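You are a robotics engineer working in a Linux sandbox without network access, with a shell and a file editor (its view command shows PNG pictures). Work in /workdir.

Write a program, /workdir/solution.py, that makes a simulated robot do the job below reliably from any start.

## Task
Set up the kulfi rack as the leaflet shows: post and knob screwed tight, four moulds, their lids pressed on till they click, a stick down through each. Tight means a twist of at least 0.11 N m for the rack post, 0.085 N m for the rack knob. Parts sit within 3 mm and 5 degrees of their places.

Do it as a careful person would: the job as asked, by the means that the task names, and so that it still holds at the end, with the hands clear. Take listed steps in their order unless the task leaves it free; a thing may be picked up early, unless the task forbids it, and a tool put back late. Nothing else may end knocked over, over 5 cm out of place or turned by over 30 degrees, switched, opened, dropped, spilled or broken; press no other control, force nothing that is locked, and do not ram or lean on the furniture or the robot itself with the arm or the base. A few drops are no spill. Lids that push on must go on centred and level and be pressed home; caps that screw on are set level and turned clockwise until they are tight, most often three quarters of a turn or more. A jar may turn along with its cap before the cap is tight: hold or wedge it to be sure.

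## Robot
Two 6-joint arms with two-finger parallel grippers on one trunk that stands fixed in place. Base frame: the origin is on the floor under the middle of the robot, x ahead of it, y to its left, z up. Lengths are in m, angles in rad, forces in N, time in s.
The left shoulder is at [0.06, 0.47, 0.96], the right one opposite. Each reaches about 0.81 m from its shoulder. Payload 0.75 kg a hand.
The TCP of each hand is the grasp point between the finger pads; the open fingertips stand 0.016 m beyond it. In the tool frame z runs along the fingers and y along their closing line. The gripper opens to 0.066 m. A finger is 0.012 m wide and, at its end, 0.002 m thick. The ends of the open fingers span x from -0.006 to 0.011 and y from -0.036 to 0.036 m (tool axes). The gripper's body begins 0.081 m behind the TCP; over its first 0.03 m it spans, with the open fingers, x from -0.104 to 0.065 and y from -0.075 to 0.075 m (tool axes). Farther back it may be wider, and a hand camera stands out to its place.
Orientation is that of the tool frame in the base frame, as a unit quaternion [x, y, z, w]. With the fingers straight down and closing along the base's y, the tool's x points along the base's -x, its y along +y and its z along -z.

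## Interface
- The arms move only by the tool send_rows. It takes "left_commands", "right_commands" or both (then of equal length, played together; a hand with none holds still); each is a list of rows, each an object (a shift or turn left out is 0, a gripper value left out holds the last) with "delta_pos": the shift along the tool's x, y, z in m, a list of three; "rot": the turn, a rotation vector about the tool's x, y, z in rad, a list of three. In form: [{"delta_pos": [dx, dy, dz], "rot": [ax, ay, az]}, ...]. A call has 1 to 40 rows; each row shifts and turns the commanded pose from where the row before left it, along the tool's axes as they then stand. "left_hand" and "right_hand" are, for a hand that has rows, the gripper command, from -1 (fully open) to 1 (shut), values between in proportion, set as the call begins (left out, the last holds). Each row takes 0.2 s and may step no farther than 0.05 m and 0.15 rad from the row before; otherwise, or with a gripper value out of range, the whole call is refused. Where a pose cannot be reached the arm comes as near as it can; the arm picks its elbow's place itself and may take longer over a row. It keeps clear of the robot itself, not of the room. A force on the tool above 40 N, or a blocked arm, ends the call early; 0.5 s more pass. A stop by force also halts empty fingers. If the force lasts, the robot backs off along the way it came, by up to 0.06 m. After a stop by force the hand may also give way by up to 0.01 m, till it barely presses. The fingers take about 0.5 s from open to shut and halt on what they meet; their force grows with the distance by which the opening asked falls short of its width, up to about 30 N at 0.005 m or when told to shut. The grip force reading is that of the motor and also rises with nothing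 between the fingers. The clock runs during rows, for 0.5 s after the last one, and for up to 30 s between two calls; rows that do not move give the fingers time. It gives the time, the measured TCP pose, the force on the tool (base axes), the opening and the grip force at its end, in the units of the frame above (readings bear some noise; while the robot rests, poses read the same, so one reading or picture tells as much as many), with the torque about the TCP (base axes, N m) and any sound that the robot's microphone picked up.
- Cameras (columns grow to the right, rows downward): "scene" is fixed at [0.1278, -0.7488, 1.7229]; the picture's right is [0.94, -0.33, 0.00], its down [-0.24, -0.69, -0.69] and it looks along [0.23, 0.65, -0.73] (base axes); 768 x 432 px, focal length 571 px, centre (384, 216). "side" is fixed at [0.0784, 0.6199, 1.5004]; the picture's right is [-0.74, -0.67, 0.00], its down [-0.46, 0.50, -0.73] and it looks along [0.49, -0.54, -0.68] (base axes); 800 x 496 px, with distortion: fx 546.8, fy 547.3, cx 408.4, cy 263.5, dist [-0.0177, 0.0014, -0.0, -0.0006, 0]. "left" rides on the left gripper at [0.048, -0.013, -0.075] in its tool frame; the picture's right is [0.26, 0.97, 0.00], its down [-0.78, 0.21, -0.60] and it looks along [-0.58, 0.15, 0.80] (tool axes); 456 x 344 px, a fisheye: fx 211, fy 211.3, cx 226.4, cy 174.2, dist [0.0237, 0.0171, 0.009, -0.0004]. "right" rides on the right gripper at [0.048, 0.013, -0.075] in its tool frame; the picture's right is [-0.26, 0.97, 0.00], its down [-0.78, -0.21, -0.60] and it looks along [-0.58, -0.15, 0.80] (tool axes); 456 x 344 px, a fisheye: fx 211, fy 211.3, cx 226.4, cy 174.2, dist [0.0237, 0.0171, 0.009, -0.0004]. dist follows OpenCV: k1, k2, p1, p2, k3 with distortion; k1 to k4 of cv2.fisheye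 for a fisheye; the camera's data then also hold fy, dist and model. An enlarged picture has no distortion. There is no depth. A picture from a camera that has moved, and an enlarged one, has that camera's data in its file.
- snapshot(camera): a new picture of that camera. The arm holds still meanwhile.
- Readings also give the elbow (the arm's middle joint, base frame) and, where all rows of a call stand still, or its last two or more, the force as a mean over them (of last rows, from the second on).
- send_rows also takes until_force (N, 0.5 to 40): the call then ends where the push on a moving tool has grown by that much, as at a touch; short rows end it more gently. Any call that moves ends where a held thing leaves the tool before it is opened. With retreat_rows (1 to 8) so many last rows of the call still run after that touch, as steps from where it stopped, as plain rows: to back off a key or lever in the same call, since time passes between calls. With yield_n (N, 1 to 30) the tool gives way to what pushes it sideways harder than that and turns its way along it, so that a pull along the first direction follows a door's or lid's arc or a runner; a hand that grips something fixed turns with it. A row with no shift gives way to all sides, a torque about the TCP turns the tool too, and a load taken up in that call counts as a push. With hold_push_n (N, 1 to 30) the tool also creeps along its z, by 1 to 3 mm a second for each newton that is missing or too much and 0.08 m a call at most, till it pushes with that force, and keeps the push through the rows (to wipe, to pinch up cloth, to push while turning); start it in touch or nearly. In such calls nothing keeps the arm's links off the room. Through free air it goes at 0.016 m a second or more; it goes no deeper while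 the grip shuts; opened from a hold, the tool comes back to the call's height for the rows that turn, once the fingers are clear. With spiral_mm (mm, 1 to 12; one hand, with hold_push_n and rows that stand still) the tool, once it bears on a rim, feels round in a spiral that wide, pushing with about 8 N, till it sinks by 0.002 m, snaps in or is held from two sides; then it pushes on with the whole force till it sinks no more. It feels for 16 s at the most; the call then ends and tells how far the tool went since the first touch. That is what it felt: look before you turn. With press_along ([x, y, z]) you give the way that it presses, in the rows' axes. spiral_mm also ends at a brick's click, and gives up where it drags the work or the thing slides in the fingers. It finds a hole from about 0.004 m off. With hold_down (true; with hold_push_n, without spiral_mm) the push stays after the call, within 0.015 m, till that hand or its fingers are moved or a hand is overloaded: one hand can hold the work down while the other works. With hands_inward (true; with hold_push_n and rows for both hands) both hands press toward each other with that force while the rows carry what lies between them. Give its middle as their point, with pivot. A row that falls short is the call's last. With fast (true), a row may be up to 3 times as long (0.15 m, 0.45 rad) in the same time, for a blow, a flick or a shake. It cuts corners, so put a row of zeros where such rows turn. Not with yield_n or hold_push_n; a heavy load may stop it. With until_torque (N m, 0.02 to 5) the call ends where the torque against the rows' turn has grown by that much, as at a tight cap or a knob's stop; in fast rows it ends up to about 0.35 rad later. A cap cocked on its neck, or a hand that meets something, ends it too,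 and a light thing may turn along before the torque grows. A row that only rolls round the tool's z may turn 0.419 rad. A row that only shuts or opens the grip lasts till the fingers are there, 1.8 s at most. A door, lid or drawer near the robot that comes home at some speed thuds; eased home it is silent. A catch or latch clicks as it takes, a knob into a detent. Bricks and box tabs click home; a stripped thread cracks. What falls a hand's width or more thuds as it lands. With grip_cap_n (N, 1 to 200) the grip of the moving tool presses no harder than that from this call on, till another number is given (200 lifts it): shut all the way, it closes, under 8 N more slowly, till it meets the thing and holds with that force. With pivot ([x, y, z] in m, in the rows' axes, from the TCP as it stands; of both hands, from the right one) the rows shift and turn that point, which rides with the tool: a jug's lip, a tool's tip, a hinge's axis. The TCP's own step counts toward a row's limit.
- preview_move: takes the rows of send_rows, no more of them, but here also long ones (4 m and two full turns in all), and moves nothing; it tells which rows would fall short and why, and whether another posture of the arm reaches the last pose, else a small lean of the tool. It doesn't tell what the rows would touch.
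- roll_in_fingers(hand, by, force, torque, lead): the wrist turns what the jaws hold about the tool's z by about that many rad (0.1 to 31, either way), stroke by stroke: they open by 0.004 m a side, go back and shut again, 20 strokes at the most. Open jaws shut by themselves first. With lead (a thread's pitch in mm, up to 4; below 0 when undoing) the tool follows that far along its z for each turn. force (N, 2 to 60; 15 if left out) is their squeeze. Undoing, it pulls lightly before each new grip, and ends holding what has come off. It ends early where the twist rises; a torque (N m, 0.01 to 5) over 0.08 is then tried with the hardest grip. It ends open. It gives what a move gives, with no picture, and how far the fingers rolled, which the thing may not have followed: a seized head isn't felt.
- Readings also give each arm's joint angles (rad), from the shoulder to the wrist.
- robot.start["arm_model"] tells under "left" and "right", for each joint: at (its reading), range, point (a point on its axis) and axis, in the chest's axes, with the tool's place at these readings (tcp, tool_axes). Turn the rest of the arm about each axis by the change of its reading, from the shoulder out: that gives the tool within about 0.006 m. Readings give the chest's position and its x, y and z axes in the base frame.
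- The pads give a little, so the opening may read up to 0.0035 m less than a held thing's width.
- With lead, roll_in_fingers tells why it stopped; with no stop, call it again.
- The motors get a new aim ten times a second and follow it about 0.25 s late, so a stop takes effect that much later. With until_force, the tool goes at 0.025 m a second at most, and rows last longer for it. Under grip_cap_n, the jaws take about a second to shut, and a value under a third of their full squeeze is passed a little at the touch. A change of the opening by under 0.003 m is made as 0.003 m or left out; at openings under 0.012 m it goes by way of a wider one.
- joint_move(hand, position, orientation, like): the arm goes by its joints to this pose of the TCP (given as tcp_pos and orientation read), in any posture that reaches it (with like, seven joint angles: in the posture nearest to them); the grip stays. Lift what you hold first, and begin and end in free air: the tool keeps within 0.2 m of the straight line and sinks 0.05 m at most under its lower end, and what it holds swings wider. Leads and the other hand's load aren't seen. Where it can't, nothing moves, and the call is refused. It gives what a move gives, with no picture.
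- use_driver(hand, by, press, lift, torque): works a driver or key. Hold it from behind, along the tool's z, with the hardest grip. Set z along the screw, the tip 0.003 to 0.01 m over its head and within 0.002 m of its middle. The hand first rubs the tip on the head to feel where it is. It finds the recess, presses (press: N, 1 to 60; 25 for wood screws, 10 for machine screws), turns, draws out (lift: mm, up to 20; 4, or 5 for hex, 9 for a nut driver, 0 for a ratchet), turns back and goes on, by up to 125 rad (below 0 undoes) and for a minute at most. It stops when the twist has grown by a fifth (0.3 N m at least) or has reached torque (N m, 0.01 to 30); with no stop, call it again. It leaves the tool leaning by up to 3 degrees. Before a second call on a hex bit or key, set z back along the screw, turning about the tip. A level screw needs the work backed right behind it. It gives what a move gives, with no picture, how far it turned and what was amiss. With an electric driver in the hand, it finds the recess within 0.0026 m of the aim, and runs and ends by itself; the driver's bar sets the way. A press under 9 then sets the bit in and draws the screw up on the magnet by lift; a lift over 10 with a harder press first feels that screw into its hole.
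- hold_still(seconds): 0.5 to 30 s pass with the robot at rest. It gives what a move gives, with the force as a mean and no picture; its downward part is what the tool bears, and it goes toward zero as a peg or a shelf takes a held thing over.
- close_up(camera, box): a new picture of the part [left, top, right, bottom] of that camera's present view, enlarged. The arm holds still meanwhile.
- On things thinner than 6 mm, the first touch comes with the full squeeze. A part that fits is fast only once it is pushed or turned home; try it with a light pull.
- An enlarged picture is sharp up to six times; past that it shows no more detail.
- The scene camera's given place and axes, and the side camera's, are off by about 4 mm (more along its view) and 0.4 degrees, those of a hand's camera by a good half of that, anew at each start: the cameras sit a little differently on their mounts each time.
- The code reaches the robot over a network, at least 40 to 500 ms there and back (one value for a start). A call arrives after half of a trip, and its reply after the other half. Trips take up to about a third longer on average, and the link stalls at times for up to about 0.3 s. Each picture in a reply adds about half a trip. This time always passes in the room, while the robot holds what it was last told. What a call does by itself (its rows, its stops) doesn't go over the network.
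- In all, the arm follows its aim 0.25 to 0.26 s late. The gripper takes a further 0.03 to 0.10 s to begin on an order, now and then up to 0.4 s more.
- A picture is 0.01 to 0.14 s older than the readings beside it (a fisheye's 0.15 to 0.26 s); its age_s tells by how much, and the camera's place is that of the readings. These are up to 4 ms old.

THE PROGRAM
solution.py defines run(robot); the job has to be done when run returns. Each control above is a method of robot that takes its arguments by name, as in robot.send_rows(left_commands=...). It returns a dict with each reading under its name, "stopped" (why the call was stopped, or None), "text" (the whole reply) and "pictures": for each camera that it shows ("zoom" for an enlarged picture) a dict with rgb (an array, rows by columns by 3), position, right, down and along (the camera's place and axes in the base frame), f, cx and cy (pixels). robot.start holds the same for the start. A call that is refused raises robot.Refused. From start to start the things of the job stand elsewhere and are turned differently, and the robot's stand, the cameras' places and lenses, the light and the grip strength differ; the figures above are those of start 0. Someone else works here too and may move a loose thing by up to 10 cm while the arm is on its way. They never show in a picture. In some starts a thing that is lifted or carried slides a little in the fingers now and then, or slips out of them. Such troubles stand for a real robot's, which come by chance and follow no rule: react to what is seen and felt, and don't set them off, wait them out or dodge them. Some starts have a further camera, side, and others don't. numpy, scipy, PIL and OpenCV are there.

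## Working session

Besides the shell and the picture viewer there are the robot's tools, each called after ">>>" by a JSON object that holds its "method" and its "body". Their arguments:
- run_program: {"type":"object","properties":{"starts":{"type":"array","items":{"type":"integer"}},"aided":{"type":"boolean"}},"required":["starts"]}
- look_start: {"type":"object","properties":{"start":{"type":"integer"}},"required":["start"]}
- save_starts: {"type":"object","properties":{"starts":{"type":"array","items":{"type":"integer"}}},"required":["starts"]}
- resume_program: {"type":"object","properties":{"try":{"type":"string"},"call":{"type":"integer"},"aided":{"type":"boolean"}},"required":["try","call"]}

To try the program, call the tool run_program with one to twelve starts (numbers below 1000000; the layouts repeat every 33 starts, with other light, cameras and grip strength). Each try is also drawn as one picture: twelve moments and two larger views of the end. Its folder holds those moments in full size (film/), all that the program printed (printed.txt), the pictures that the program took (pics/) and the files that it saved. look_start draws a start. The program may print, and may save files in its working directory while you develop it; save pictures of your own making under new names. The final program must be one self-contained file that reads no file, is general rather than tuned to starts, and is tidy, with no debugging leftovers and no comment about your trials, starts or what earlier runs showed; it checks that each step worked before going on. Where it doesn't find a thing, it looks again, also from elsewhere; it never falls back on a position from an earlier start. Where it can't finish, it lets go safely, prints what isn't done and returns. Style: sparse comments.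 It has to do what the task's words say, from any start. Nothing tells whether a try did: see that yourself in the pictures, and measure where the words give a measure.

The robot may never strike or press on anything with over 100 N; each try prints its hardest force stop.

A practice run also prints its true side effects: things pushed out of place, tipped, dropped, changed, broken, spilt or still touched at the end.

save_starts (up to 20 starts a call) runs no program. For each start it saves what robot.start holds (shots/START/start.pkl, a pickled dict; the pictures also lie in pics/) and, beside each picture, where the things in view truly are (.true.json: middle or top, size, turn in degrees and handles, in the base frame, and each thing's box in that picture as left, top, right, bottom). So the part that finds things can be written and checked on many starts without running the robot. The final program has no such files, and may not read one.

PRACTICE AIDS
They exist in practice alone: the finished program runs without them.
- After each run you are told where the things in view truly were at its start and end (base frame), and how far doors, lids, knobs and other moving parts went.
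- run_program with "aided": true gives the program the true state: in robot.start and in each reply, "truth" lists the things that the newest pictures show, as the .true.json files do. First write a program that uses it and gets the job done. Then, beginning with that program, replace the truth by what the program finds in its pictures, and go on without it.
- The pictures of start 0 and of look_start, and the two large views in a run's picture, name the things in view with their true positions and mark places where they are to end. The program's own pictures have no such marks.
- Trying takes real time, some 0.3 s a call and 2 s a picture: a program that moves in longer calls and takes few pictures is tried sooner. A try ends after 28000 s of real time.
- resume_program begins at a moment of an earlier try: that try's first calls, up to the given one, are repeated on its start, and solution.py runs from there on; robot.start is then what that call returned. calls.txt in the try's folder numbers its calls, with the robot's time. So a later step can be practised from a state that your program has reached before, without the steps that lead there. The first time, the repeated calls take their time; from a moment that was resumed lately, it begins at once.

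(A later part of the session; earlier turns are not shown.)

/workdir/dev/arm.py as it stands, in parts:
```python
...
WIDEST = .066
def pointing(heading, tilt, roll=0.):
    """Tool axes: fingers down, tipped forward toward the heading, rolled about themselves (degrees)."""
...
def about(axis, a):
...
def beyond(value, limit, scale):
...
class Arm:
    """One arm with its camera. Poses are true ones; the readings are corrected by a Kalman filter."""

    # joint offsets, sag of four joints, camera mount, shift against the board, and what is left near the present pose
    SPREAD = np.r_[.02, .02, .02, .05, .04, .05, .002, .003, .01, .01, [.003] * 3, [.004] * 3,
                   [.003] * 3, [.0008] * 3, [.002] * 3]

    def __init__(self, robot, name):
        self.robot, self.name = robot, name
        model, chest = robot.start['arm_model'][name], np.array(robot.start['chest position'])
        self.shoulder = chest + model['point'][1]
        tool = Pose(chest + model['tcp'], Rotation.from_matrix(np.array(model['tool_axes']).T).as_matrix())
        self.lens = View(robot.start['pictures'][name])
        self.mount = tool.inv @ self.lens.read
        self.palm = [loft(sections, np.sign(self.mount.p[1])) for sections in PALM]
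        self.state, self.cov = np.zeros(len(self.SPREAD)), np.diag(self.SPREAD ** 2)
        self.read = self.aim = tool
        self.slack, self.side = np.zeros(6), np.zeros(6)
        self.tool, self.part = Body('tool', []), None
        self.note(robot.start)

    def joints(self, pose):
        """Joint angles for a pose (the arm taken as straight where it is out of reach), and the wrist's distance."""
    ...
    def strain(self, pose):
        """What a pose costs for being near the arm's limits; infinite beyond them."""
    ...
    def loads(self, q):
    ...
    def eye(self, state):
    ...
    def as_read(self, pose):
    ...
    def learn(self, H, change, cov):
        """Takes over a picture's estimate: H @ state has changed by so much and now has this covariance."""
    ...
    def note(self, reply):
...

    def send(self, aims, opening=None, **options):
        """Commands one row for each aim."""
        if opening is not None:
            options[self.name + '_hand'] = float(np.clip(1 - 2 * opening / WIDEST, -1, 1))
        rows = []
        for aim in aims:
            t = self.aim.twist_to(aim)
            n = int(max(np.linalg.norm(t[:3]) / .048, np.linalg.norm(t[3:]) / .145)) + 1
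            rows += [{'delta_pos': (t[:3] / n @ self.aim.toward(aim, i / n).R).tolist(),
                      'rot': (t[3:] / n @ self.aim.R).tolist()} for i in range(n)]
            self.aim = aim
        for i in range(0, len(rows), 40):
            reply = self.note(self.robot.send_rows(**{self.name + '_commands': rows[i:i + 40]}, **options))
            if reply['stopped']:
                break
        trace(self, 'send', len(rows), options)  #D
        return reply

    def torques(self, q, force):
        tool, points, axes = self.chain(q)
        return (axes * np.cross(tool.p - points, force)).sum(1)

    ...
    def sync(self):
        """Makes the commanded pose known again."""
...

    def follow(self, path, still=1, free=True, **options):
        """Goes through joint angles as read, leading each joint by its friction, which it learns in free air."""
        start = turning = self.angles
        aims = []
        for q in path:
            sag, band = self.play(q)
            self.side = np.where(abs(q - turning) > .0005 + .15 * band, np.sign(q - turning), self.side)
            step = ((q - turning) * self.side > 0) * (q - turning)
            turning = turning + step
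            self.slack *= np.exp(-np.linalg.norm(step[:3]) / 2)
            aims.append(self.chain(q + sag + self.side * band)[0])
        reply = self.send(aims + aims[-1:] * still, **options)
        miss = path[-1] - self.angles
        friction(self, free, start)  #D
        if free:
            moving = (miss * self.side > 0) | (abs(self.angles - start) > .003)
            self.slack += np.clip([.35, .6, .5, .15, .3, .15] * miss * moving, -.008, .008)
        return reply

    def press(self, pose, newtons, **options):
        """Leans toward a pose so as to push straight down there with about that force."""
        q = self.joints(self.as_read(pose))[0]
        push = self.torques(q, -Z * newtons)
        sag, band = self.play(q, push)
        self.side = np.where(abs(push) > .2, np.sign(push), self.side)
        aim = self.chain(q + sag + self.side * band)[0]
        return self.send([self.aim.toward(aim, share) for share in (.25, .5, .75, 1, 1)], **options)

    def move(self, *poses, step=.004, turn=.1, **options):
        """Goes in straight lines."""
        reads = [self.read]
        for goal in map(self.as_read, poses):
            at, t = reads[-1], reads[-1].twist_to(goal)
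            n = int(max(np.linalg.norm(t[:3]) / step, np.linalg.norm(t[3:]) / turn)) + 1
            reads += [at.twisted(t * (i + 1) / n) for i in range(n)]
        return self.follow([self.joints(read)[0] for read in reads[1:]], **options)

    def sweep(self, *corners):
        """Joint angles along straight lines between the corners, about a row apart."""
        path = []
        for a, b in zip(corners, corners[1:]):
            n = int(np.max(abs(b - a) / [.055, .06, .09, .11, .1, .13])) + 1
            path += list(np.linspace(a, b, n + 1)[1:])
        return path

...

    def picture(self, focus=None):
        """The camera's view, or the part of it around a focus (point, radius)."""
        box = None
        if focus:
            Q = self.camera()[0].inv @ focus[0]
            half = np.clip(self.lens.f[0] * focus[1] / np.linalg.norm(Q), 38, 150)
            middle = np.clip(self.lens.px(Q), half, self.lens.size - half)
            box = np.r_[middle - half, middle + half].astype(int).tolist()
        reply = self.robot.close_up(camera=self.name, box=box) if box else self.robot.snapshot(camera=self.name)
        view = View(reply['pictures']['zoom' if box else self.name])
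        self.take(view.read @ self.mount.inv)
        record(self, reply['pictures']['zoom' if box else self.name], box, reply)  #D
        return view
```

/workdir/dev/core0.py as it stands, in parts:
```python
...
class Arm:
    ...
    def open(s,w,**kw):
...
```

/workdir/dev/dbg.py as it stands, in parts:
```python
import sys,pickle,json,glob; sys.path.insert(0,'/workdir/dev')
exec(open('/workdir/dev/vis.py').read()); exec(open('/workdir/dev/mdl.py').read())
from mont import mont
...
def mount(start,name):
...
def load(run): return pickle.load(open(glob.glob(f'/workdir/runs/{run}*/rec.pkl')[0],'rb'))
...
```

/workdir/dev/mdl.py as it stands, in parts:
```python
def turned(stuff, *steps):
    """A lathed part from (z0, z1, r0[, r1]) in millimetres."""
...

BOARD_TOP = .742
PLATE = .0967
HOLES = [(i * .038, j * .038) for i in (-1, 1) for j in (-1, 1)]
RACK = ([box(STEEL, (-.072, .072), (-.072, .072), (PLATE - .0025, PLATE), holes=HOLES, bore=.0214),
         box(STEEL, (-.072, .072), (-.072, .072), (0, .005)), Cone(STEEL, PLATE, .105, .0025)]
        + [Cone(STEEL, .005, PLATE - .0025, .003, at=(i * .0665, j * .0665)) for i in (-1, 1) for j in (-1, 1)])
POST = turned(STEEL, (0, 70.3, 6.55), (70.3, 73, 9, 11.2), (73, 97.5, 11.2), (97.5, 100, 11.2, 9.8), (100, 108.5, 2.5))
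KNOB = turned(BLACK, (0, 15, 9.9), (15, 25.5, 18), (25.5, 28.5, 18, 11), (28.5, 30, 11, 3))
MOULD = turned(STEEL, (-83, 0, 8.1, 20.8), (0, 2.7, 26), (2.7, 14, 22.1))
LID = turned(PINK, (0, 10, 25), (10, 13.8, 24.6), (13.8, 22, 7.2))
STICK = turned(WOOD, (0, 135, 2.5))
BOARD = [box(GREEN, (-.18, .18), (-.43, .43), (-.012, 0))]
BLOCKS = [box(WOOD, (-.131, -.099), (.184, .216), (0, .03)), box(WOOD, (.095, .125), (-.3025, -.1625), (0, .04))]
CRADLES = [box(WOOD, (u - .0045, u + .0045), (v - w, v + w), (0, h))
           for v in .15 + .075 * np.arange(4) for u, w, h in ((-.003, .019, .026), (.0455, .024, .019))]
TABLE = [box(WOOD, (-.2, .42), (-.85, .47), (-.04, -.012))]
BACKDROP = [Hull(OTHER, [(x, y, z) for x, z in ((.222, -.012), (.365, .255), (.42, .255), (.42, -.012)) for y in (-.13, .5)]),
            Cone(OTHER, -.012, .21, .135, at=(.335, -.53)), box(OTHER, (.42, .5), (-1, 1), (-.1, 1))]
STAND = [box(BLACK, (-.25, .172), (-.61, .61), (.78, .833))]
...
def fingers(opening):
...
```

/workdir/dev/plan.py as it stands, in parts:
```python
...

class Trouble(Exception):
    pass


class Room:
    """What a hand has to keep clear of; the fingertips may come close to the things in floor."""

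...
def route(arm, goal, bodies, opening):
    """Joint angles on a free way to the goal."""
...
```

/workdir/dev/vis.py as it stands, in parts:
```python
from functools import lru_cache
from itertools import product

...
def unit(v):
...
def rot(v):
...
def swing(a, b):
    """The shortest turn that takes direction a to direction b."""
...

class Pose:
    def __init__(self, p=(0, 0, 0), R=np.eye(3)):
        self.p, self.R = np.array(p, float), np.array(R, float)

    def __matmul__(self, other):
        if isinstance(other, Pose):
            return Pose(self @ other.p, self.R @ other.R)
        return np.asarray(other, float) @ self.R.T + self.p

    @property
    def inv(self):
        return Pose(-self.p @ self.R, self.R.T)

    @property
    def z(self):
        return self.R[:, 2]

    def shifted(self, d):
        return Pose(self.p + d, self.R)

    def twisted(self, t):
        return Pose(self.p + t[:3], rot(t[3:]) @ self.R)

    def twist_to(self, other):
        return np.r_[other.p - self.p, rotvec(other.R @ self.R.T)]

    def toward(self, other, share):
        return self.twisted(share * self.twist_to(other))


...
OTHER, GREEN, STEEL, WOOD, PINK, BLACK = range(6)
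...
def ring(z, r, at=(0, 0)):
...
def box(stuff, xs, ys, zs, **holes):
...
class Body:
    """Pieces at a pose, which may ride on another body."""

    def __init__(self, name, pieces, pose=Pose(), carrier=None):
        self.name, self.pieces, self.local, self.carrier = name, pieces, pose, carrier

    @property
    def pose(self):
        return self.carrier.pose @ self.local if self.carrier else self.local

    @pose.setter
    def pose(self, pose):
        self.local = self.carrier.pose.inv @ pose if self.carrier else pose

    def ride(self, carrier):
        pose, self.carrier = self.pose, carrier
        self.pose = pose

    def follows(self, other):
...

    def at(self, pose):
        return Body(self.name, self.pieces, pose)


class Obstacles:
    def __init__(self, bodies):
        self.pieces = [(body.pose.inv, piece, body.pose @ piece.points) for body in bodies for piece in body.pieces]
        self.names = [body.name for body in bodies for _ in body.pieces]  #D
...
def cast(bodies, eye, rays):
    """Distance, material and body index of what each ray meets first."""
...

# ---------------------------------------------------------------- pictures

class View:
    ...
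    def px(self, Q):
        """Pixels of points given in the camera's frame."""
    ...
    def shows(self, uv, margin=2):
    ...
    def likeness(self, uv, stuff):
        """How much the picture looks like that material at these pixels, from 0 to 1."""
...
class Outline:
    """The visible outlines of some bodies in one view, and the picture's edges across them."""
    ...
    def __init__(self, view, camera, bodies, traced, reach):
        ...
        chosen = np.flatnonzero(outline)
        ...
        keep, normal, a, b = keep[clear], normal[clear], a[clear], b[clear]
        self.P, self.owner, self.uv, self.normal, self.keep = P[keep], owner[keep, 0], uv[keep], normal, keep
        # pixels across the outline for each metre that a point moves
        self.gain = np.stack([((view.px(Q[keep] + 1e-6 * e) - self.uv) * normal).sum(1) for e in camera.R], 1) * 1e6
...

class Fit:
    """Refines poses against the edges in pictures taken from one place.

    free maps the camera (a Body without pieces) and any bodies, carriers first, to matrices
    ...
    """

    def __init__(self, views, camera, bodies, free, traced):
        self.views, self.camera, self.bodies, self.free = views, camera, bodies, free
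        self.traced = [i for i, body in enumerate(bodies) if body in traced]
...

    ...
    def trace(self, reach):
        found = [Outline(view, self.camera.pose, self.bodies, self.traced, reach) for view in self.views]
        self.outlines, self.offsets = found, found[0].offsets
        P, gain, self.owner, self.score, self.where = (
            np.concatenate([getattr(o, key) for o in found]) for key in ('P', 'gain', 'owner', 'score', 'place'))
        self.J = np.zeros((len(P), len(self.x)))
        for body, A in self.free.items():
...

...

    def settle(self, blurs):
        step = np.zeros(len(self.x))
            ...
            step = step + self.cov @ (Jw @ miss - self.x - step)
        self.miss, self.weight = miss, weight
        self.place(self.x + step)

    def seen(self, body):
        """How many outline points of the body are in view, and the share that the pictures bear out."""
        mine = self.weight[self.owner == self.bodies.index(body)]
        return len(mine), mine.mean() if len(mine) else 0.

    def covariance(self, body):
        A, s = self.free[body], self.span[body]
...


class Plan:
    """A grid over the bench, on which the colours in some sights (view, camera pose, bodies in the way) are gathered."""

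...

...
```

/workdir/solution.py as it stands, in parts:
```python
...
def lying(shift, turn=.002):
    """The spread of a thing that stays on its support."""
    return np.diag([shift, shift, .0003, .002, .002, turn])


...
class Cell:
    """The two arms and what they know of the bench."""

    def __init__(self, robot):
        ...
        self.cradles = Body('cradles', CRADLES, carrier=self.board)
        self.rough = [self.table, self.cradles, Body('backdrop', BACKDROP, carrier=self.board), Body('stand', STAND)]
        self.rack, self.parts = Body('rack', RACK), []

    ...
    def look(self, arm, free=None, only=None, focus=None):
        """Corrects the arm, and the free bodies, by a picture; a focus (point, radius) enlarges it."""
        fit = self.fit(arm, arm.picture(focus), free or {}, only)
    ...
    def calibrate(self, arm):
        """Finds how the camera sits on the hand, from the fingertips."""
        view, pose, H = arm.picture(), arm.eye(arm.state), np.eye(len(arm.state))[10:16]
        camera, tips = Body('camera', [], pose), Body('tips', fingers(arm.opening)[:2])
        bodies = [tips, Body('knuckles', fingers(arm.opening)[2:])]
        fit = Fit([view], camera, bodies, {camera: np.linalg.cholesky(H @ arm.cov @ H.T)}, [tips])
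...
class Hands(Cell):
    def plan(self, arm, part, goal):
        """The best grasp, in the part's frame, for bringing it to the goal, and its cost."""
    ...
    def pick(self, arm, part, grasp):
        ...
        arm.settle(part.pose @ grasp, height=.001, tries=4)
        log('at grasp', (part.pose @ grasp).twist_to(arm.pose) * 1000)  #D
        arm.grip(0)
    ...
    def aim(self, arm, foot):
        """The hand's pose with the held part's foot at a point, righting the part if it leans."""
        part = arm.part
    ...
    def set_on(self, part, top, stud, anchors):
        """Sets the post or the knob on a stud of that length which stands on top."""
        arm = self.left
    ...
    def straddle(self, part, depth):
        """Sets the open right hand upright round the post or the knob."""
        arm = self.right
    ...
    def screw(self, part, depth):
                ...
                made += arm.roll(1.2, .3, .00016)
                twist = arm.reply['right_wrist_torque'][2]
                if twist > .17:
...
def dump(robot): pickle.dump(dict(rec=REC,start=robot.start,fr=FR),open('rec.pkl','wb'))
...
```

View /tmp/a.png

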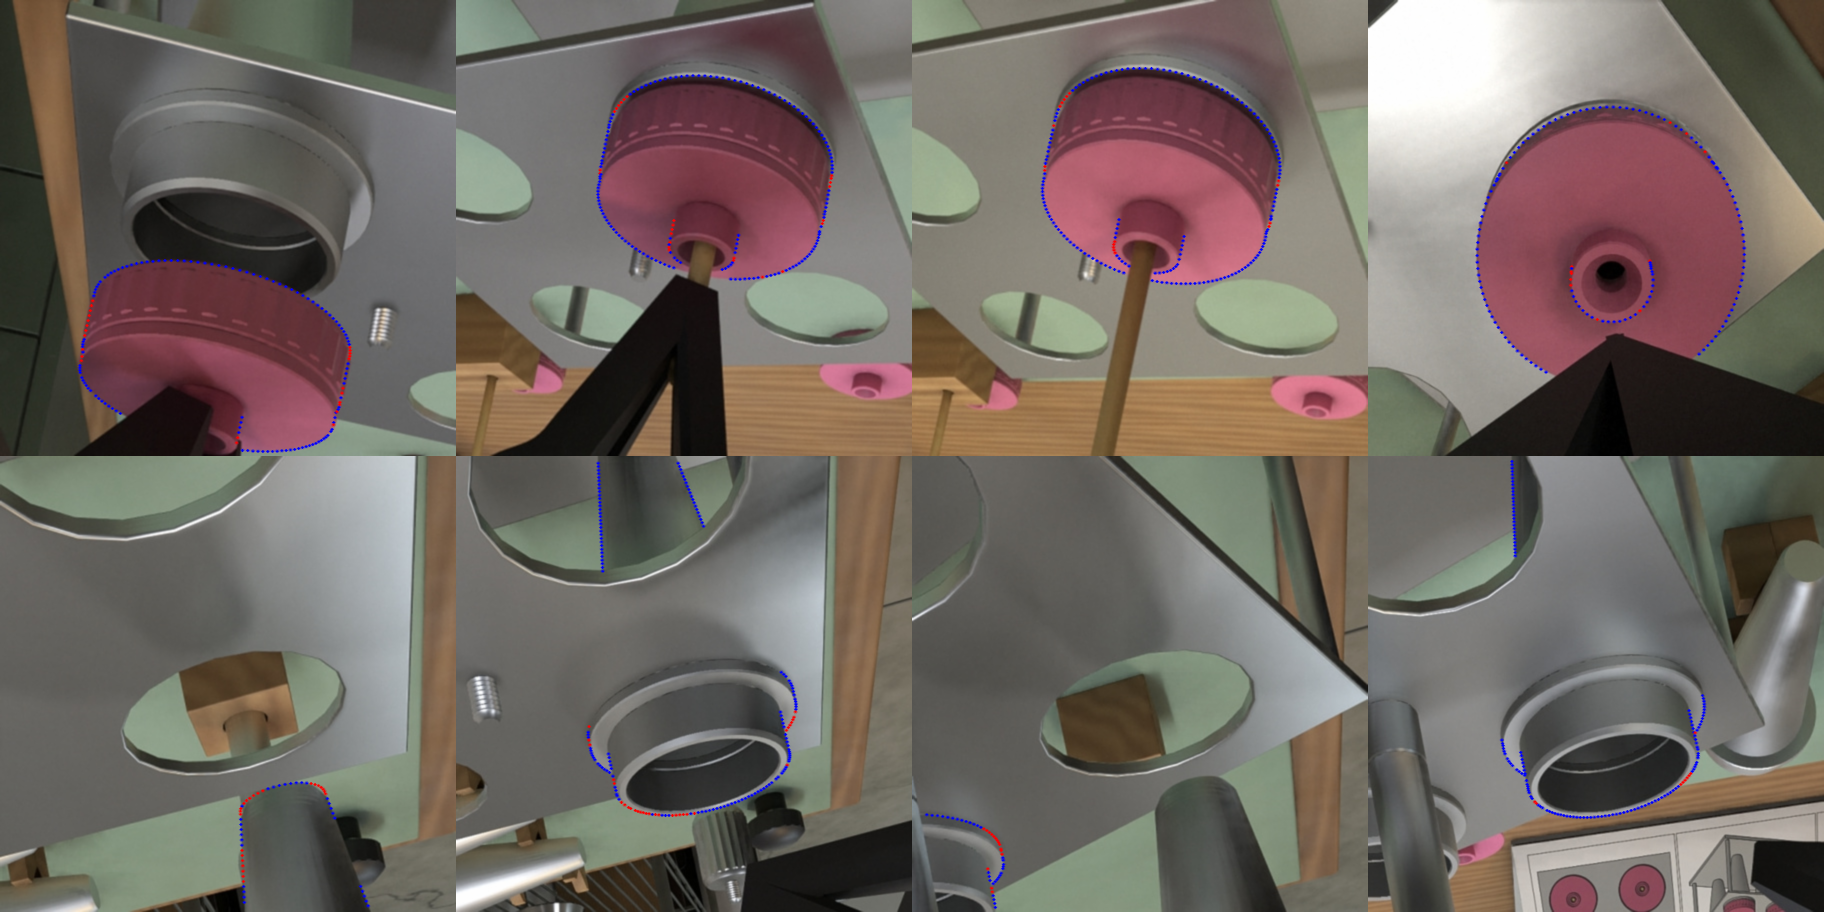

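```bash
cd /workdir; cp -r dev /tmp/dev_old; python3 - <<'E'
s=open('dev/mdl.py').read()
s=s.replace("MOULD = turned(STEEL, (-83, 0, 8.1, 20.8), (0, 2.7, 26), (2.7, 14, 22.1))","MOULD = turned(STEEL, (-82.8, 0, 8.1, 20.8), (0, 2.9, 26), (2.9, 14.4, 21.9))")
s=s.replace("LID = turned(PINK, (0, 10, 25), (10, 13.8, 24.6), (13.8, 22, 7.2))","LID = turned(PINK, (0, 9.8, 25.3), (9.8, 14, 24.9), (14, 22.3, 7.3))")
open('dev/mdl.py','w').write(s)

s=open('dev/vis.py').read()
s=s.replace("from functools import lru_cache\n","from collections import namedtuple\nfrom functools import lru_cache, partial\n")
s=s.replace('''    """Pieces at a pose, which may ride on another body."""

''','''    """Pieces at a pose, which may ride on another body."""
    lost = False

''')
s=s.replace('''    def at(self, pose):
        return Body(self.name, self.pieces, pose)
''','''    def at(self, pose):
        return Body(self.name, self.pieces, pose)

    @property
    def points(self):
        return self.pose @ np.vstack([piece.points for piece in self.pieces])
''')
s=s.replace('''class Fit:
    """Refines poses against the edges in pictures taken from one place.
''','''class Fit:
    """Refines poses against the edges in a picture.
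''')
s=s.replace('''    def __init__(self, views, camera, bodies, free, traced):
        self.views, self.camera, self.bodies, self.free = views, camera, bodies, free''','''    def __init__(self, view, camera, bodies, free, traced):
        self.view, self.camera, self.bodies, self.free = view, camera, bodies, free''')
s=s.replace('''        found = [Outline(view, self.camera.pose, self.bodies, self.traced, reach) for view in self.views]
        self.outlines, self.offsets = found, found[0].offsets
        P, gain, self.owner, self.score, self.where = (
            np.concatenate([getattr(o, key) for o in found]) for key in ('P', 'gain', 'owner', 'score', 'place'))
''','''        o = Outline(self.view, self.camera.pose, self.bodies, self.traced, reach)
        self.outlines, self.views = [o], [self.view]  #D
        P, gain, self.owner, self.offsets, self.score, self.where = o.P, o.gain, o.owner, o.offsets, o.score, o.place
''')
s=s.replace('''        self.P, self.owner, self.uv, self.normal, self.keep = P[keep], owner[keep, 0], uv[keep], normal, keep
''','''        self.P, self.owner, self.uv = P[keep], owner[keep, 0], uv[keep]
        self.keep = keep  #D
''')
s=s.replace("        self.miss, self.weight = miss, weight\n","        self.weight = weight\n        self.miss = miss  #D\n")
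a=s.index("    def seen(self, body):"); b=s.index("    def covariance")
s=s[:a]+'''    def seen(self, body):
        """The share of the body's outline that the picture bears out."""
        mine = self.weight[self.owner == self.bodies.index(body)]
        return mine.sum() / (len(mine) + 4)

'''+s[b:]
a=s.index("class Plan:")
s=s[:a]+'''class Sight(namedtuple('Sight', 'view camera hands')):
    """A view with its camera's pose and the robot's own parts as they stood."""

    def find(self, P, bodies):
        """Which of the points are in sight, and their pixels."""
        uv, way = self.view.px(self.camera.inv @ P), P - self.camera.p
        i = np.flatnonzero(self.view.shows(uv))
        i = i[cast(bodies + self.hands, self.camera.p, unit(way[i]))[0] > np.linalg.norm(way[i], axis=1)]
        return i, uv[i]


class Chart:
    """A grid over the bench on which the colours in some sights are gathered; the known bodies hide parts of it."""

    def __init__(self, sights, bodies, origin, xs, ys, cell=.003):
        self.sights, self.bodies, self.cell, self.origin, self.layers = sights, bodies, cell, origin, {}
        self.grid = np.stack(np.meshgrid(np.arange(*xs, cell), np.arange(*ys, cell), [0.], indexing='ij'), -1)[:, :, 0]

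    def layer(self, height, stuff):
        """The likeness to a material at that height, and whether it could be seen."""
        if (height, stuff) not in self.layers:
            P = self.origin @ (self.grid.reshape(-1, 3) + Z * height)
            total, weight = np.zeros((2, len(P)))
            for sight in self.sights:
                i, uv = sight.find(P, self.bodies)
                near = np.linalg.norm(P[i] - sight.camera.p, axis=1) ** -3
                total[i] += sight.view.likeness(uv, stuff) * near
                weight[i] += near
            self.layers[height, stuff] = [a.reshape(self.grid.shape[:2]).astype(np.float32)
                                          for a in (total / (weight + 1e-9), weight > 0)]
        return self.layers[height, stuff]

    def match(self, body, heights, rim):
        """How well the body fits at each cell: its cross-sections have its colour, a rim round them has not."""
        n = int((np.linalg.norm(body.points[:, :2], axis=1).max() + rim) / self.cell) + 1
        P = np.mgrid[-n:n + 1, -n:n + 1, :1].reshape(3, -1).T * self.cell
        score = 0
        for height in heights:
            gap = np.min([piece.gap(body.pose.inv @ (P + Z * height)) for piece in body.pieces], 0).reshape(2 * n + 1, -1)
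            for sign, kernel in (1, gap < .0005), (-1, (gap > .004) & (gap < rim)):
                like, seen = (cv2.filter2D(image, -1, kernel / max(kernel.sum(), 1), borderType=cv2.BORDER_CONSTANT)
                              for image in self.layer(height, body.pieces[0].stuff))
                score = score + sign * like / (seen * .7 + .3) / len(heights)
        return score

    def best(self, body, rests, heights, count=1, rim=.012):
        """The best matches as (score, pose) for a body that rests in one of these ways, no two in one place."""
        scores, found = np.array([self.match(body.at(rest), heights, rim) for rest in rests]), []
        for _ in range(count):
            k, i, j = np.unravel_index(scores.argmax(), scores.shape)
            found.append((scores[k, i, j], self.origin @ rests[k].shifted(self.grid[i, j])))
            scores[:, np.linalg.norm(self.grid - self.grid[i, j], axis=2) < .042] = -1
        return found
'''
s=s.replace('''class Pose:
''','''class Trouble(Exception):
    pass


class Pose:
''')
open('dev/vis.py','w').write(s)

s=open('dev/plan.py').read()
s=s.replace('''class Trouble(Exception):
    pass


''','')
open('dev/plan.py','w').write(s)

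s=open('dev/arm.py').read()
s=s.replace("[.003] * 3, [.0008] * 3, [.002] * 3]",".008, .008, .003, [.0008] * 3, [.002] * 3]")
s=s.replace("self.tool, self.part = Body('tool', []), None","self.tool, self.part, self.clear = Body('tool', []), None, 0.")
a=s.index("    def send(self"); b=s.index("    def torques")
s=s[:a]+'''    def send(self, aims, opening=None, turn=.145):
        """Commands a row for each aim, or more where the step is too long."""
        grip = {} if opening is None else {self.name + '_hand': float(np.clip(1 - 2 * opening / WIDEST, -1, 1))}
        rows = []
        for aim in aims:
            t = self.aim.twist_to(aim)
            n = int(max(np.linalg.norm(t[:3]) / .048, np.linalg.norm(t[3:]) / turn)) + 1
            rows += [{'delta_pos': (t[:3] / n @ self.aim.toward(aim, i / n).R).tolist(),
                      'rot': (t[3:] / n @ self.aim.R).tolist()} for i in range(n)]
            self.aim = aim
        for i in range(0, len(rows), 40):
            self.note(self.robot.send_rows(**{self.name + '_commands': rows[i:i + 40]}, **grip))
            trace(self, 'send', len(rows), opening is not None and f'open {opening:.3f}')  #D
            if self.reply['stopped']:
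                raise Trouble(f"the {self.name} arm stopped: {self.reply['stopped']}")
        if self.part and not self.holds(self.part):
            raise Trouble(f'the {self.part.name} has left the fingers')

    def holds(self, part):
        return .45 * part.width < self.opening < part.width + .005

'''+s[b:]
s=s.replace("    def follow(self, path, still=1, free=True, **options):","    def follow(self, path, still=1, free=True, opening=None):")
s=s.replace("        reply = self.send(aims + aims[-1:] * still, **options)\n","        self.send(aims + aims[-1:] * still, opening)\n")
s=s.replace('''-.008, .008)
        return reply
''','''-.008, .008)
''')
s=s.replace('''    def press(self, pose, newtons, **options):''','''    def press(self, pose, newtons):''')
s=s.replace('''        return self.send([self.aim.toward(aim, share) for share in (.25, .5, .75, 1, 1)], **options)''','''        self.send([self.aim.toward(aim, share) for share in (.25, .5, .75, 1, 1)])''')
s=s.replace("    def move(self, *poses, step=.004, turn=.1, **options):","    def move(self, *poses, step=.004, **options):")
s=s.replace("np.linalg.norm(t[3:]) / turn)) + 1\n            reads","np.linalg.norm(t[3:]) / .1)) + 1\n            reads")
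s=s.replace("        return self.follow([self.joints(read)","        self.follow([self.joints(read)")
s=s.replace("[.055, .06, .09, .11, .1, .13]","[.07, .07, .1, .13, .12, .14]")
a=s.index("    def settle(self"); b=s.index("    def picture")
s=s[:a]+'''    def settle(self, pose, within=.001, height=.002):
        for _ in range(3):
            self.move(pose)
            miss = self.pose.twist_to(pose)
            if np.hypot(*miss[:2]) < within and abs(miss[2]) < height and np.linalg.norm(miss[3:]) < .02:
                return

    def roll(self, angle, step=.4, sink=0., press=0., opening=None):
        """Sets the grip, goes in by press and turns the wrist alone, sinking for each radian; returns the angle made."""
        n, before = int(abs(angle) / step) + 1, self.angles[5]
        aims = [self.aim] * (opening is not None) * 5 + [self.aim @ Pose(Z * press)]
        self.send(aims + [aims[-1] @ Pose(Z * sink * a, about(2, a)) for a in np.linspace(0, angle, n + 1)[1:]], opening, .41)
        return self.angles[5] - before

    def grip(self, opening):
        self.send([self.aim] * 4, opening)

'''+s[b:]
open('dev/arm.py','w').write(s)
E
cat > dev/job.py <<'E'
# ---------------------------------------------------------------- the parts

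def lying(shift, turn=.002):
    """The spread of a thing that stays on its support."""
    return np.diag([shift, shift, .0003, .002, .002, turn])


def loose(shift, turn):
    return np.diag([shift] * 3 + [turn] * 3)


def bearing(a, b):
    return np.degrees(np.arctan2(b[1] - a[1], b[0] - a[0]))


def apart(a, b):
    return np.hypot(a[0] - b[0], a[1] - b[1])


def turns(step, end=360):
    return [Pose(R=about(2, a)) for a in np.radians(np.arange(0, end, step))]


class Part(Body):
    """A round part with its axis along z.

    It is gripped at height, where it is width thick, depth beyond the TCP, with the hand leaning by one of tilts.
    Its foot goes in by entry till it sits at level over the rack's base; it may be let go drops above that.
    Lying about, it is looked for at middle over the board.
    """
    foot, drops, entry = np.zeros(3), (0,), 0

    def __init__(self, pose=None):
        super().__init__(type(self).__name__.lower(), self.pieces, pose or Pose())
        self.lost, self.opening = pose is None, min(self.width + .02, .06)
        self.hole, self.turned, self.done = None, 0, False

    def grasps(self, tilt):
        R = pointing(0, tilt)
        return [turn @ Pose(Z * self.height - R @ [.0025, 0, self.depth], R) for turn in turns(15)]

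    def rests(self):
        return [Pose()]

    def stances(self, board):
        """The poses that it can have at its place."""
        at = board.inv @ self.pose
        return [self.pose.shifted(Z * (-.012 * (abs(at.p[:2]) > BOARD_HALF).any() - at.p[2]))]


class Post(Part):
    pieces, height, width, depth, tilts = POST, .087, .022, .003, range(30, 80, 10)
    level, entry, middle, catch, thread = PLATE, .0083, .01, .0038, 25


class Knob(Part):
    pieces, height, width, depth, tilts = KNOB, .02, .036, .008, range(10, 70, 10)
    level, entry, middle, catch, thread = PLATE + .1, .009, .02, .0026, 38


class Mould(Part):
    pieces, height, width, depth, tilts = MOULD, .0135, .0438, .008, range(70, 120, 5)
    level, entry, middle, foot, drops = PLATE, .0828, .018, -Z * .0828, (.004, .012, .02, .03)


class Lid(Part):
    pieces, height, width, tilts = LID, .018, .0146, range(10, 80, 10)
    level, entry, middle = PLATE + .0036, .0108, .011

    def grasps(self, tilt):
        R = pointing(0, tilt)
        at = Z * (.0148 - (R @ [.0084, 0, .016])[2]) - (R @ [.0035, 0, .0135]) * [1, 1, 0]
        return [turn @ Pose(at, R) for turn in turns(15)]

    def stances(self, board):
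        """Across the board's edge a lid tips over till its rim is on the table."""
        at = (board.inv @ self.pose @ (Z * self.middle)) * [1, 1, 0]
        axis = np.argmax(abs(at[:2]) - BOARD_HALF)
        out, over = np.eye(3)[axis] * np.sign(at[axis]), abs(at[axis]) - BOARD_HALF[axis]
        found = [Pose(at - Z * .012 * (over > .02))] * int(over < .006 or over > .024)
        if -.003 < over < .032:
            tilt = np.arcsin(.012 / (.0253 + max(over - .004, 0)))
            R = rot(np.cross(Z, out) * tilt)
            found.append(Pose(at - out * over + R @ out * (over - self.middle * np.sin(tilt)) / np.cos(tilt), R))
        return [board @ pose for pose in found]


class Stick(Part):
    pieces, height, width, depth, tilts = STICK, .123, .005, .008, range(10, 70, 10)
    level, entry, middle = PLATE - .0786, .1045, .0025


class Rack(Body):
    def __init__(self):
        super().__init__('rack', RACK)
        self.lost = True


# ---------------------------------------------------------------- seeing and going

class Cell:
    """The two arms and what they know of the bench."""

    def __init__(self, robot):
        self.robot = robot
        self.arms = self.left, self.right = Arm(robot, 'left'), Arm(robot, 'right')
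        self.board, self.rack = Body('board', BOARD), Rack()
        self.table, self.blocks, self.cradles, backdrop = (Body(name, pieces, carrier=self.board) for name, pieces in (
            ('table', TABLE), ('blocks', BLOCKS), ('cradles', CRADLES), ('backdrop', BACKDROP)))
        self.fixed = [self.board, self.blocks, self.table, self.cradles, backdrop, Body('stand', STAND)]
        self.parts = [kind() for kind in [Post, Knob] + [Mould, Lid, Stick] * 4]
        self.sight = None

    def other(self, arm):
        return self.right if arm is self.left else self.left

    def things(self, but=()):
        return [b for b in self.fixed + [self.rack] + self.parts if b not in but and not (b.lost or b.carrier and b.carrier.lost)]

    def unused(self, kind):
        return [part for part in self.parts if isinstance(part, kind) and part.carrier is None]

    def room(self, but=(), floor=()):
        return Room(self.things(but), [self.board, self.table, self.cradles, *floor])

    def look(self, arm, free=None, only=None, focus=None):
        """Corrects the arm, and the free bodies, by a picture; a focus (point, radius) enlarges it."""
        view, free, other = arm.picture(focus), free or {}, self.other(arm)
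        pose, H = arm.camera()
        camera, tool = Body('camera', [], pose), arm.pose
        arm.tool.ride(camera)
        hands = other.bodies(other.pose, other.opening) + [Body('fingers', fingers(arm.opening), carrier=arm.tool)]
        traced = only or [self.board, self.blocks, self.rack] + [b for b in self.parts if b.carrier in (None, self.rack)]
        fit = Fit(view, camera, self.things() + hands, {camera: np.linalg.cholesky(H @ arm.cov @ H.T), **free}, traced + list(free))
        self.sight = Sight(view, camera.pose, [b.at(b.pose) for b in hands + self.parts if b in hands or b in (arm.part, other.part)])
        arm.tool.carrier, arm.tool.local = None, tool
        if fit.weight.sum() > .2 * len(fit.weight):
            arm.learn(H, pose.twist_to(camera.pose), fit.covariance(camera))
        sighted(arm, fit, pose, free)  #D
        return fit

    def calibrate(self, arm):
        """Finds how the camera sits on the hand, from the fingertips."""
        view, pose, H = arm.picture(), arm.eye(arm.state), np.eye(len(arm.state))[10:16]
        camera, tips = Body('camera', [], pose), Body('tips', fingers(arm.opening)[:2])
        bodies = [tips, Body('knuckles', fingers(arm.opening)[2:])]
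        fit = Fit(view, camera, bodies, {camera: np.linalg.cholesky(H @ arm.cov @ H.T)}, [tips])
        arm.learn(H, pose.twist_to(camera.pose), fit.covariance(camera))
        log('mount', arm.state[10:16] * 1000, fit.seen(tips))  #D

    def go(self, arm, goal, opening=None, then=(), first=True):
        """Travels through free air, sending the other arm home if it is in the way there or at the poses that follow."""
        other, width = self.other(arm), max(opening or 0, arm.opening)
        if first and self.crowds(other, other.pose, [b for pose in (goal, *then) for b in arm.bodies(pose, width)]):
            self.park(other, False)
        way = lambda: route(arm, goal, self.things([arm.part]) + other.bodies(other.pose, other.opening), width)
        path = way() or (first and self.park(other, False) and way())
        if not path:
            raise Trouble(f'the {arm.name} arm has no free way')
        errors = np.linspace(arm.angles - arm.joints(arm.pose)[0], arm.joints(arm.as_read(goal))[0] - path[-1], len(path) + 1)
        arm.clear = 0
        arm.follow(path + errors[1:], still=2, opening=opening)
        log('  go miss', (arm.pose.twist_to(goal) * 1000).round(), 'q', path[-1].round(2))  #D
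        if np.linalg.norm(arm.pose.p - goal.p) > .025:
            raise Trouble(f'the {arm.name} arm did not arrive')
        arm.clear = goal.p[2]

    def crowds(self, arm, pose, bodies):
        return bool(bodies) and Obstacles(bodies).gap(arm.bodies(pose, WIDEST), .03, .025) < .025

    def park(self, arm, first=True):
        side = np.sign(arm.shoulder[1])
        home = Pose([.3, side * .42, 1.04], pointing(-side * 10, 10))
        if np.linalg.norm(arm.pose.p - home.p) > .03:
            self.go(arm, home, first=first)
            return True

    def watch(self, arm, points, tilts, fars, but=(), keep=(), extra=lambda pose: 0):
        """Places the arm where it sees the points and is clear of the bodies in keep; tells whether it could."""
        middle, bodies = points.mean(0), self.things(but) + list(keep)
        poses = [Pose(middle - R[:, 2] * far, R) for far in fars for tilt in tilts
                 for R in (pointing(bearing(arm.shoulder, middle) + k, tilt) for k in range(-45, 46, 15))]
        here = arm.pose

        def cost(pose):
            if arm.strain(pose) > 6 or self.crowds(arm, pose, list(keep)):
                return np.inf
            seen = Sight(arm.lens, pose @ arm.mount, [Body('fingers', fingers(WIDEST), pose)]).find(points, bodies)[0]
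            return 10 * (1 - len(seen) / len(points)) + extra(pose) + 2 * (pose is not here)

        pose, worth = self.room([arm.part]).best(arm, poses + [here], WIDEST, (0, -.01), cost)
        log('watch', arm.name, worth, pose is here)  #D
        if pose and pose is not here:
            self.go(arm, pose, None if arm.part else WIDEST)
            return self.look(arm)
        return bool(pose)

    def refine(self, body, poses, sight, spread):
        """Gives the body the pose, out of some rough ones, that the sight bears out best; returns that share."""
        found = []
        body.lost = False
        for body.pose in poses:
            camera = Body('camera', [], sight.camera)
            fit = Fit(sight.view, camera, self.things() + sight.hands, {camera: loose(.0005, .001), body: spread}, [body])
            found.append((fit.seen(body), body.pose))
        share, body.pose = max(found, key=lambda pair: pair[0])
        log('  refine', body.name, body.pose, [round(float(f[0]), 2) for f in found])  #D
        return share

    def find_board(self):
        for attempt in range(3):
            pictures = self.robot.snapshot(camera='scene')['pictures'] if attempt else self.robot.start['pictures']
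            sights = [Sight(view, view.read, []) for view in (View(pictures[n]) for n in ('scene', 'side') if n in pictures)]
            chart = Chart(sights, [], Pose(Z * BOARD_TOP), (.05, .85), (-.8, .7), .005)
            score, rough = chart.best(self.board, [Pose(R=about(2, a)) for a in np.arange(-.3, .31, .03)], [0], rim=.03)[0]
            if score > .35:
                found = []
                for sight in sights:
                    self.refine(self.board, [rough], sight, np.diag([.01, .01, 1e-5, 1e-5, 1e-5, .02]))
                    found.append(self.board.pose)
                self.board.pose = found[0].toward(found[-1], .5)
                return
            for arm in self.arms:
                arm.move(Pose(arm.shoulder + [.2, 0, .12 + .05 * attempt], pointing(0, 10)), step=.02)
        raise Trouble('the board is not to be seen')

    def locate(self, body, sights, least=.4):
        """Looks in the sights for a thing that is lost."""
        chart = Chart(sights, self.things(self.fixed[:3:2]), self.board.pose, (-.2, .23), (-.52, .48))
        rack, before = body is self.rack, body.pose
        rests, heights = (turns(7.5, 90), [.003, PLATE - .001]) if rack else (body.rests(), [body.middle])
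        for score, body.pose in chart.best(body, rests, heights, 2):
            log('  found', body.name, score, body.pose)  #D
            if score > (.2 if rack else least):
                if rack:
                    poses = [max((body.pose @ turn for turn in turns(90)), key=lambda pose: np.trace(pose.R @ before.R.T))]
                else:
                    poses = body.stances(self.board.pose)
                P = body.points[::9]
                sight = max(sights, key=lambda s: len(s.find(P, self.things([body]))[0]) / np.linalg.norm(s.camera.p - P[0]))
                if self.refine(body, poses, sight, lying(.006, .08) if rack else lying(.003)) > .3:
                    return True
        body.pose, body.lost = before, True

    def search(self, least=0):
        """Looks over the bench, from least places and more, till all that is lost has been found."""
        lost = lambda: [body for body in [self.rack] + self.parts if body.lost]
        places = [(.02, -.3), (0, .3), (.1, -.1), (.1, .15), (.14, -.3), (-.12, -.05), (.14, .33), (-.1, -.35), (-.1, .35), (.17, 0)]
        if lost() and not least:
            places.sort(key=lambda place: apart(self.board.pose @ [*place, 0], lost()[0].pose.p))
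        sights = []
        for u, v in places:
            if len(sights) >= least and not lost():
                return
            points = self.board.pose @ [(u + i, v + j, .01) for i in (-.07, 0, .07) for j in (-.08, 0, .08)]
            arm = min(self.arms, key=lambda arm: apart(arm.shoulder, points[4]) + .15 * bool(arm.part))
            placed = self.watch(arm, points, (0, 15, 30), (.22, .28))
            if placed and len(sights) < min(least, 2):
                self.calibrate(arm)
            if placed:
                self.look(arm)
                sights.append(self.sight)
            if len(sights) >= max(least, 1):
                for body in lost():
                    self.locate(body, sights)
        if lost():
            raise Trouble(f'a {lost()[0].name} is not to be found')

    def review(self):
        """Checks in the last sight that the lids and the knob still lie where they did."""
        sight = self.sight
        for kind in Lid, Knob:
            parts = [part for part in self.unused(kind) if not part.lost]
            for part in parts:
                i, uv = sight.find(part.pose @ ring(kind.middle, .01)[0], self.things([part]))
                if len(i) > 30 and sum(sight.view.likeness(uv, stuff).mean() for stuff in (GREEN, WOOD)) > .7:
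                    part.lost = True
            if parts and not any(part.lost for part in parts):
                chart = Chart([sight], self.things(self.fixed[:3:2]), self.board.pose, (-.17, .17), (-.42, .42), .004)
                score, stray = chart.best(parts[0], [Pose()], [kind.middle])[0]
                for part in parts if score > .7 else ():
                    part.lost = .03 < apart(part.pose.p, stray.p) < .13
            for part in parts:
                if part.lost:
                    log('MOVED', part.name, part.pose)  #D
                    self.locate(part, [sight], .5)

    def check_rack(self, fit):
        if (fit.owner == fit.bodies.index(self.rack)).sum() > 40 and fit.seen(self.rack) < .3:
            self.rack.lost = True
            raise Trouble('the rack is not where it was')


# ---------------------------------------------------------------- handling

class Hands(Cell):
    """Taking, carrying and putting."""

    def holds(self, arm, parts):
        """The part that is easiest to take, and the ways to do so as (cost, pose of the hand in the part's frame)."""
        def best(part, tilts, limit=np.inf):
            room = self.room([part], [self.rack] * (part.hole is not None))
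            poses = [part.pose @ grasp for tilt in tilts for grasp in part.grasps(tilt)]
            return room.best(arm, poses, part.opening, (0, .02, .05), lambda pose: abs(pose.z @ part.pose.z + 1) * 1.5, limit)

        part, limit = parts[0], np.inf
        for other in parts if parts[1:] else ():
            cost = best(other, other.tilts, limit)[1]
            if cost < limit:
                part, limit = other, cost
        found = [best(part, [tilt], limit + 6) for tilt in part.tilts]
        return part, sorted(((cost, part.pose.inv @ pose) for pose, cost in found if pose), key=lambda pair: pair[0])

    def berth(self, arm, part, grasp, seat, under=(), limit=np.inf):
        """The best pose of the hand for letting the part go at a seat, and its cost."""
        poses = [seat.shifted(Z * drop) @ turn @ grasp for drop in part.drops for turn in turns(15)]
        lifts = np.linspace(0, part.entry + .03, 3)
        low = (seat @ grasp).p[2]
        return self.room([part], under).best(arm, poses, part.opening - .006, lifts, lambda pose: 50 * (pose.p[2] - low), limit)

    def pick(self, arm, part, grasp):
        at = lambda height: (part.pose @ grasp).shifted(Z * height)
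        before = part.pose
        self.go(arm, at(.05), part.opening, [at(0)])
        share = self.look(arm, {part: lying(.004)}).seen(part)
        if isinstance(part, Lid) and part.hole is None:
            share = self.refine(part, part.stances(self.board.pose), self.sight, lying(.002))
        self.review()
        if share < .25 or part.lost or np.abs(before.twist_to(part.pose) * [10, 10, 10, 1, 1, 0]).max() > .15:
            part.lost = part.lost or share < .25 and apart(before.p, part.pose.p) < .015
            raise Trouble(f'the {part.name} is not where it was')
        arm.move(at(.02))
        self.look(arm, {part: lying(.001)})
        arm.move(at(.005))
        arm.settle(at(0), .0012, .0015)
        log('at grasp', at(0).twist_to(arm.pose) * 1000)  #D
        arm.grip(0)
        if not arm.holds(part):
            raise Trouble(f'the fingers missed the {part.name}')
        arm.part, part.cov, part.origin = part, loose(.001, .01) ** 2, part.pose
        part.ride(arm.tool)
        arm.move(arm.pose.shifted(Z * max(.06, (part.hole is not None) * part.entry + .02)), step=.006)
        part.hole, arm.clear = None, arm.pose.p[2]
        self.measure(arm, shift=.002, turn=.04)

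    def measure(self, arm, anchors=None, point=None, shift=.0005, turn=.004):
        """Finds the held part, which may have slid and turned by so much; given a point, the other hand looks there too."""
        part, before = arm.part, arm.part.local
        for wider in 0, 1, 2:
            part.local = before
            spread = part.cov + loose(shift + .003 * wider, turn + .1 * wider) ** 2
            fit = self.look(arm, {part: np.linalg.cholesky(spread)}, anchors)
            if fit.seen(part) > .3:
                break
        depth = np.r_[unit(part.pose.p - fit.camera.pose.p), 0, 0, 0] * .002
        part.cov = fit.covariance(part) + np.outer(depth, depth) + loose(.0003, .003) ** 2
        if point is not None:
            part.cov = self.look(self.other(arm), {part: np.linalg.cholesky(part.cov)}, anchors, (point, .035)).covariance(part)
        return fit

    def aim(self, arm, foot):
        """The hand's pose with the held part's foot at a point, righting the part if it leans."""
        part = arm.part
        if (part.carried @ part.local.z)[2] < np.cos(.025):
            part.carried = swing(part.carried @ part.local.z, Z) @ part.carried
        return Pose(foot - part.carried @ (part.local @ part.foot), part.carried)

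    def let_go(self, arm, carrier, pose):
        part, arm.part = arm.part, None
        part.ride(carrier)
        part.pose = pose
        arm.grip(part.opening - .006)
        arm.move(arm.pose.shifted(Z * .04), step=.006)
        arm.clear = 0

    def put_down(self, arm, place):
        """Sets the held part on the bench."""
        part = arm.part
        if place.z[2] > .999:
            place = (self.berth(arm, part, part.local.inv, place)[0] or place @ part.local.inv) @ part.local
        at = lambda height: place.shifted(Z * height) @ part.local.inv
        self.go(arm, at(.05), then=[at(0)])
        self.measure(arm, shift=.002, turn=.04)
        self.review()
        if any(apart(other.pose.p, place.p) < .05 for other in self.unused((Lid, Knob)) if not other.lost):
            raise Trouble('the place has been taken')
        arm.move(at(.005))
        arm.move(at(-.001), step=.002, free=False)
        self.let_go(arm, None, place)
        part.lost = self.look(arm, {part: lying(.002)}).seen(part) < .25

    def hover(self, arm, seat, under, within, watched=True):
        """Brings the held part's foot just over the mouth of a seat; returns that mouth, and again if the other hand sees it."""
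        part, watcher = arm.part, self.other(arm)
        mouth = seat @ (part.foot + Z * part.entry)
        at = self.berth(arm, part, part.local.inv, seat, under)[0]
        if not at:
            raise Trouble(f'no room for the hand with the {part.name}')
        part.carried, part.drop = at.R, (at @ part.local).p[2] - seat.p[2]
        above = self.aim(arm, mouth + Z * .035 + (mouth - self.rack.pose.p) * [.3, .3, 0])

        def watch():
            keep = [body for pose in (above, at.shifted(Z * part.entry), at)[:2 + isinstance(part, Stick)]
                    for body in arm.bodies(pose, part.opening)]
            own = unit(mouth - at.shifted(Z * part.entry) @ arm.mount.p)
            points = mouth + np.vstack([ring(z, .014)[0][::14] for z in (-.004, .004)])
            aslant = lambda pose: (beyond(abs(unit(mouth - pose @ watcher.mount.p) @ own), .55, .15)
                                   + beyond(np.linalg.norm(mouth - pose.p), .15, .08))
            return watched and self.watch(watcher, points, (50, 65), (.14, .2), [part] + under, keep, aslant)

        watch()
        self.go(arm, above, then=[at])
        self.check_rack(self.measure(arm, shift=.002, turn=.04))
        point = mouth if watch() else None
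        for height in .018, .011, .007, .005, .004:
            arm.move(self.aim(arm, mouth + Z * height))
            self.measure(arm, under, point)
            log('over', (part.pose @ part.foot - mouth) * 1000, part.pose.z)  #D
            if height < .015 and apart(part.pose @ part.foot, mouth) < within and part.pose.z[2] > np.cos(.035):
                break
        arm.move(self.aim(arm, mouth + Z * .003))
        log('over', (part.pose @ part.foot - mouth) * 1000, part.pose.z)  #D
        return mouth, point

    def enter(self, arm, mouth, depth, under, point):
        """Lowers the held part's foot that deep into a mouth, feeling round for it if need be."""
        part = arm.part
        sunk = lambda: mouth[2] - (part.pose @ part.foot)[2]
        arm.move(self.aim(arm, mouth - Z * (depth + .002)), step=.001, free=False)
        for radius in .001, .002, None:
            self.measure(arm, under, point, .001, .02)
            log('enter', (part.pose @ part.foot - mouth) * 1000, part.pose.z)  #D
            if sunk() > .55 * depth and apart(part.pose @ part.foot, mouth) < .0025:
                return
            if radius and apart(part.pose @ part.foot, mouth) < .005:
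                low = mouth - Z * (depth + .003)
                circle = [low + radius * (X * np.cos(a) + Y * np.sin(a)) for a in np.linspace(0, 2 * np.pi, 9)]
                arm.move(*[self.aim(arm, p) for p in circle + [low]], step=.001, free=False)
        raise Trouble(f'the {part.name} did not go in')

    def straddle(self, part):
        """Sets the open right hand upright round the post or the knob."""
        arm = self.right
        R = pointing(bearing(arm.shoulder, part.pose.p), 0)
        at = lambda height: Pose(part.pose @ [0, 0, part.height + part.depth + height], R)
        if np.linalg.norm(arm.pose.p - at(.045).p) > .012:
            self.go(arm, at(.045), part.opening, [at(0) @ turn for turn in turns(60)])
        self.check_rack(self.look(arm, {self.rack: lying(.003, .03)}))
        self.review()
        if self.in_way(self.rack.pose.p, .004):
            raise Trouble('something lies too near the rack')
        arm.move(at(.02), opening=part.opening)
        self.look(arm)
        arm.move(at(.005))
        arm.settle(at(0), .0008)

    def leave_rack(self, doubt):
        """Lifts the open right hand, and finds the rack, whose turn is known only to within doubt."""
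        arm = self.right
        arm.roll(-arm.angles[5])
        arm.move(arm.pose.shifted(Z * .045), step=.006)
        self.look(arm, only=[self.board, self.blocks] + self.unused(Mould))
        poses = [self.rack.pose @ Pose(R=about(2, a)) for a in np.arange(-doubt, doubt + .01, .2)]
        self.refine(self.rack, poses, self.sight, lying(.004, .08))
        self.check_rack(self.look(arm, {self.rack: lying(.002, .02)}))

    def clearance(self, body, spot):
        """How far a body keeps from the rack while that is slid to the spot and turned there."""
        P, way = body.points[::3, :2], np.linspace(self.rack.pose.p, spot, 8)[1:, :2]
        slid = np.abs((P[:, None] - way) @ self.rack.pose.R[:2, :2]).max(2).min() - .072
        return min(slid, np.linalg.norm(P - spot[:2], axis=1).min() - .102)

    def in_way(self, spot, margin):
        return [part for part in self.unused((Lid, Knob)) if not part.lost and self.clearance(part, spot) < margin]


# ---------------------------------------------------------------- the job

class Job(Hands):
    spot = None

    def survey(self):
        self.find_board()
        for kind, seats in STORES.items():
            for part, seat in zip([part for part in self.parts if part.name == kind], seats):
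                part.pose, part.lost = self.board.pose @ seat, False
        self.search(4)

    def choose_spot(self):
        """Where the rack is within easy reach of both arms and free to turn."""
        def cost(spot):
            free = min(self.clearance(body, spot) for body in [self.blocks, self.cradles] + self.unused(Mould))
            return (beyond(apart(spot, self.right.shoulder), .47, .03) + beyond(apart(spot, self.left.shoulder), .63, .05)
                    + beyond(-free, -.03, .01) + 1.2 * len(self.in_way(spot, .012)) + 3 * apart(spot, self.rack.pose.p))

        return min((self.board.pose @ [u, v, 0] for u in np.arange(-.09, .07, .015) for v in np.arange(-.2, .07, .015)), key=cost)

    def make_room(self, spot, margin):
        """Puts aside what lies in the rack's way."""
        for _ in range(5):
            self.search()
            arm = next((arm for arm in self.arms if arm.part), None)
            if not arm and not self.in_way(spot, margin):
                return
            if arm:
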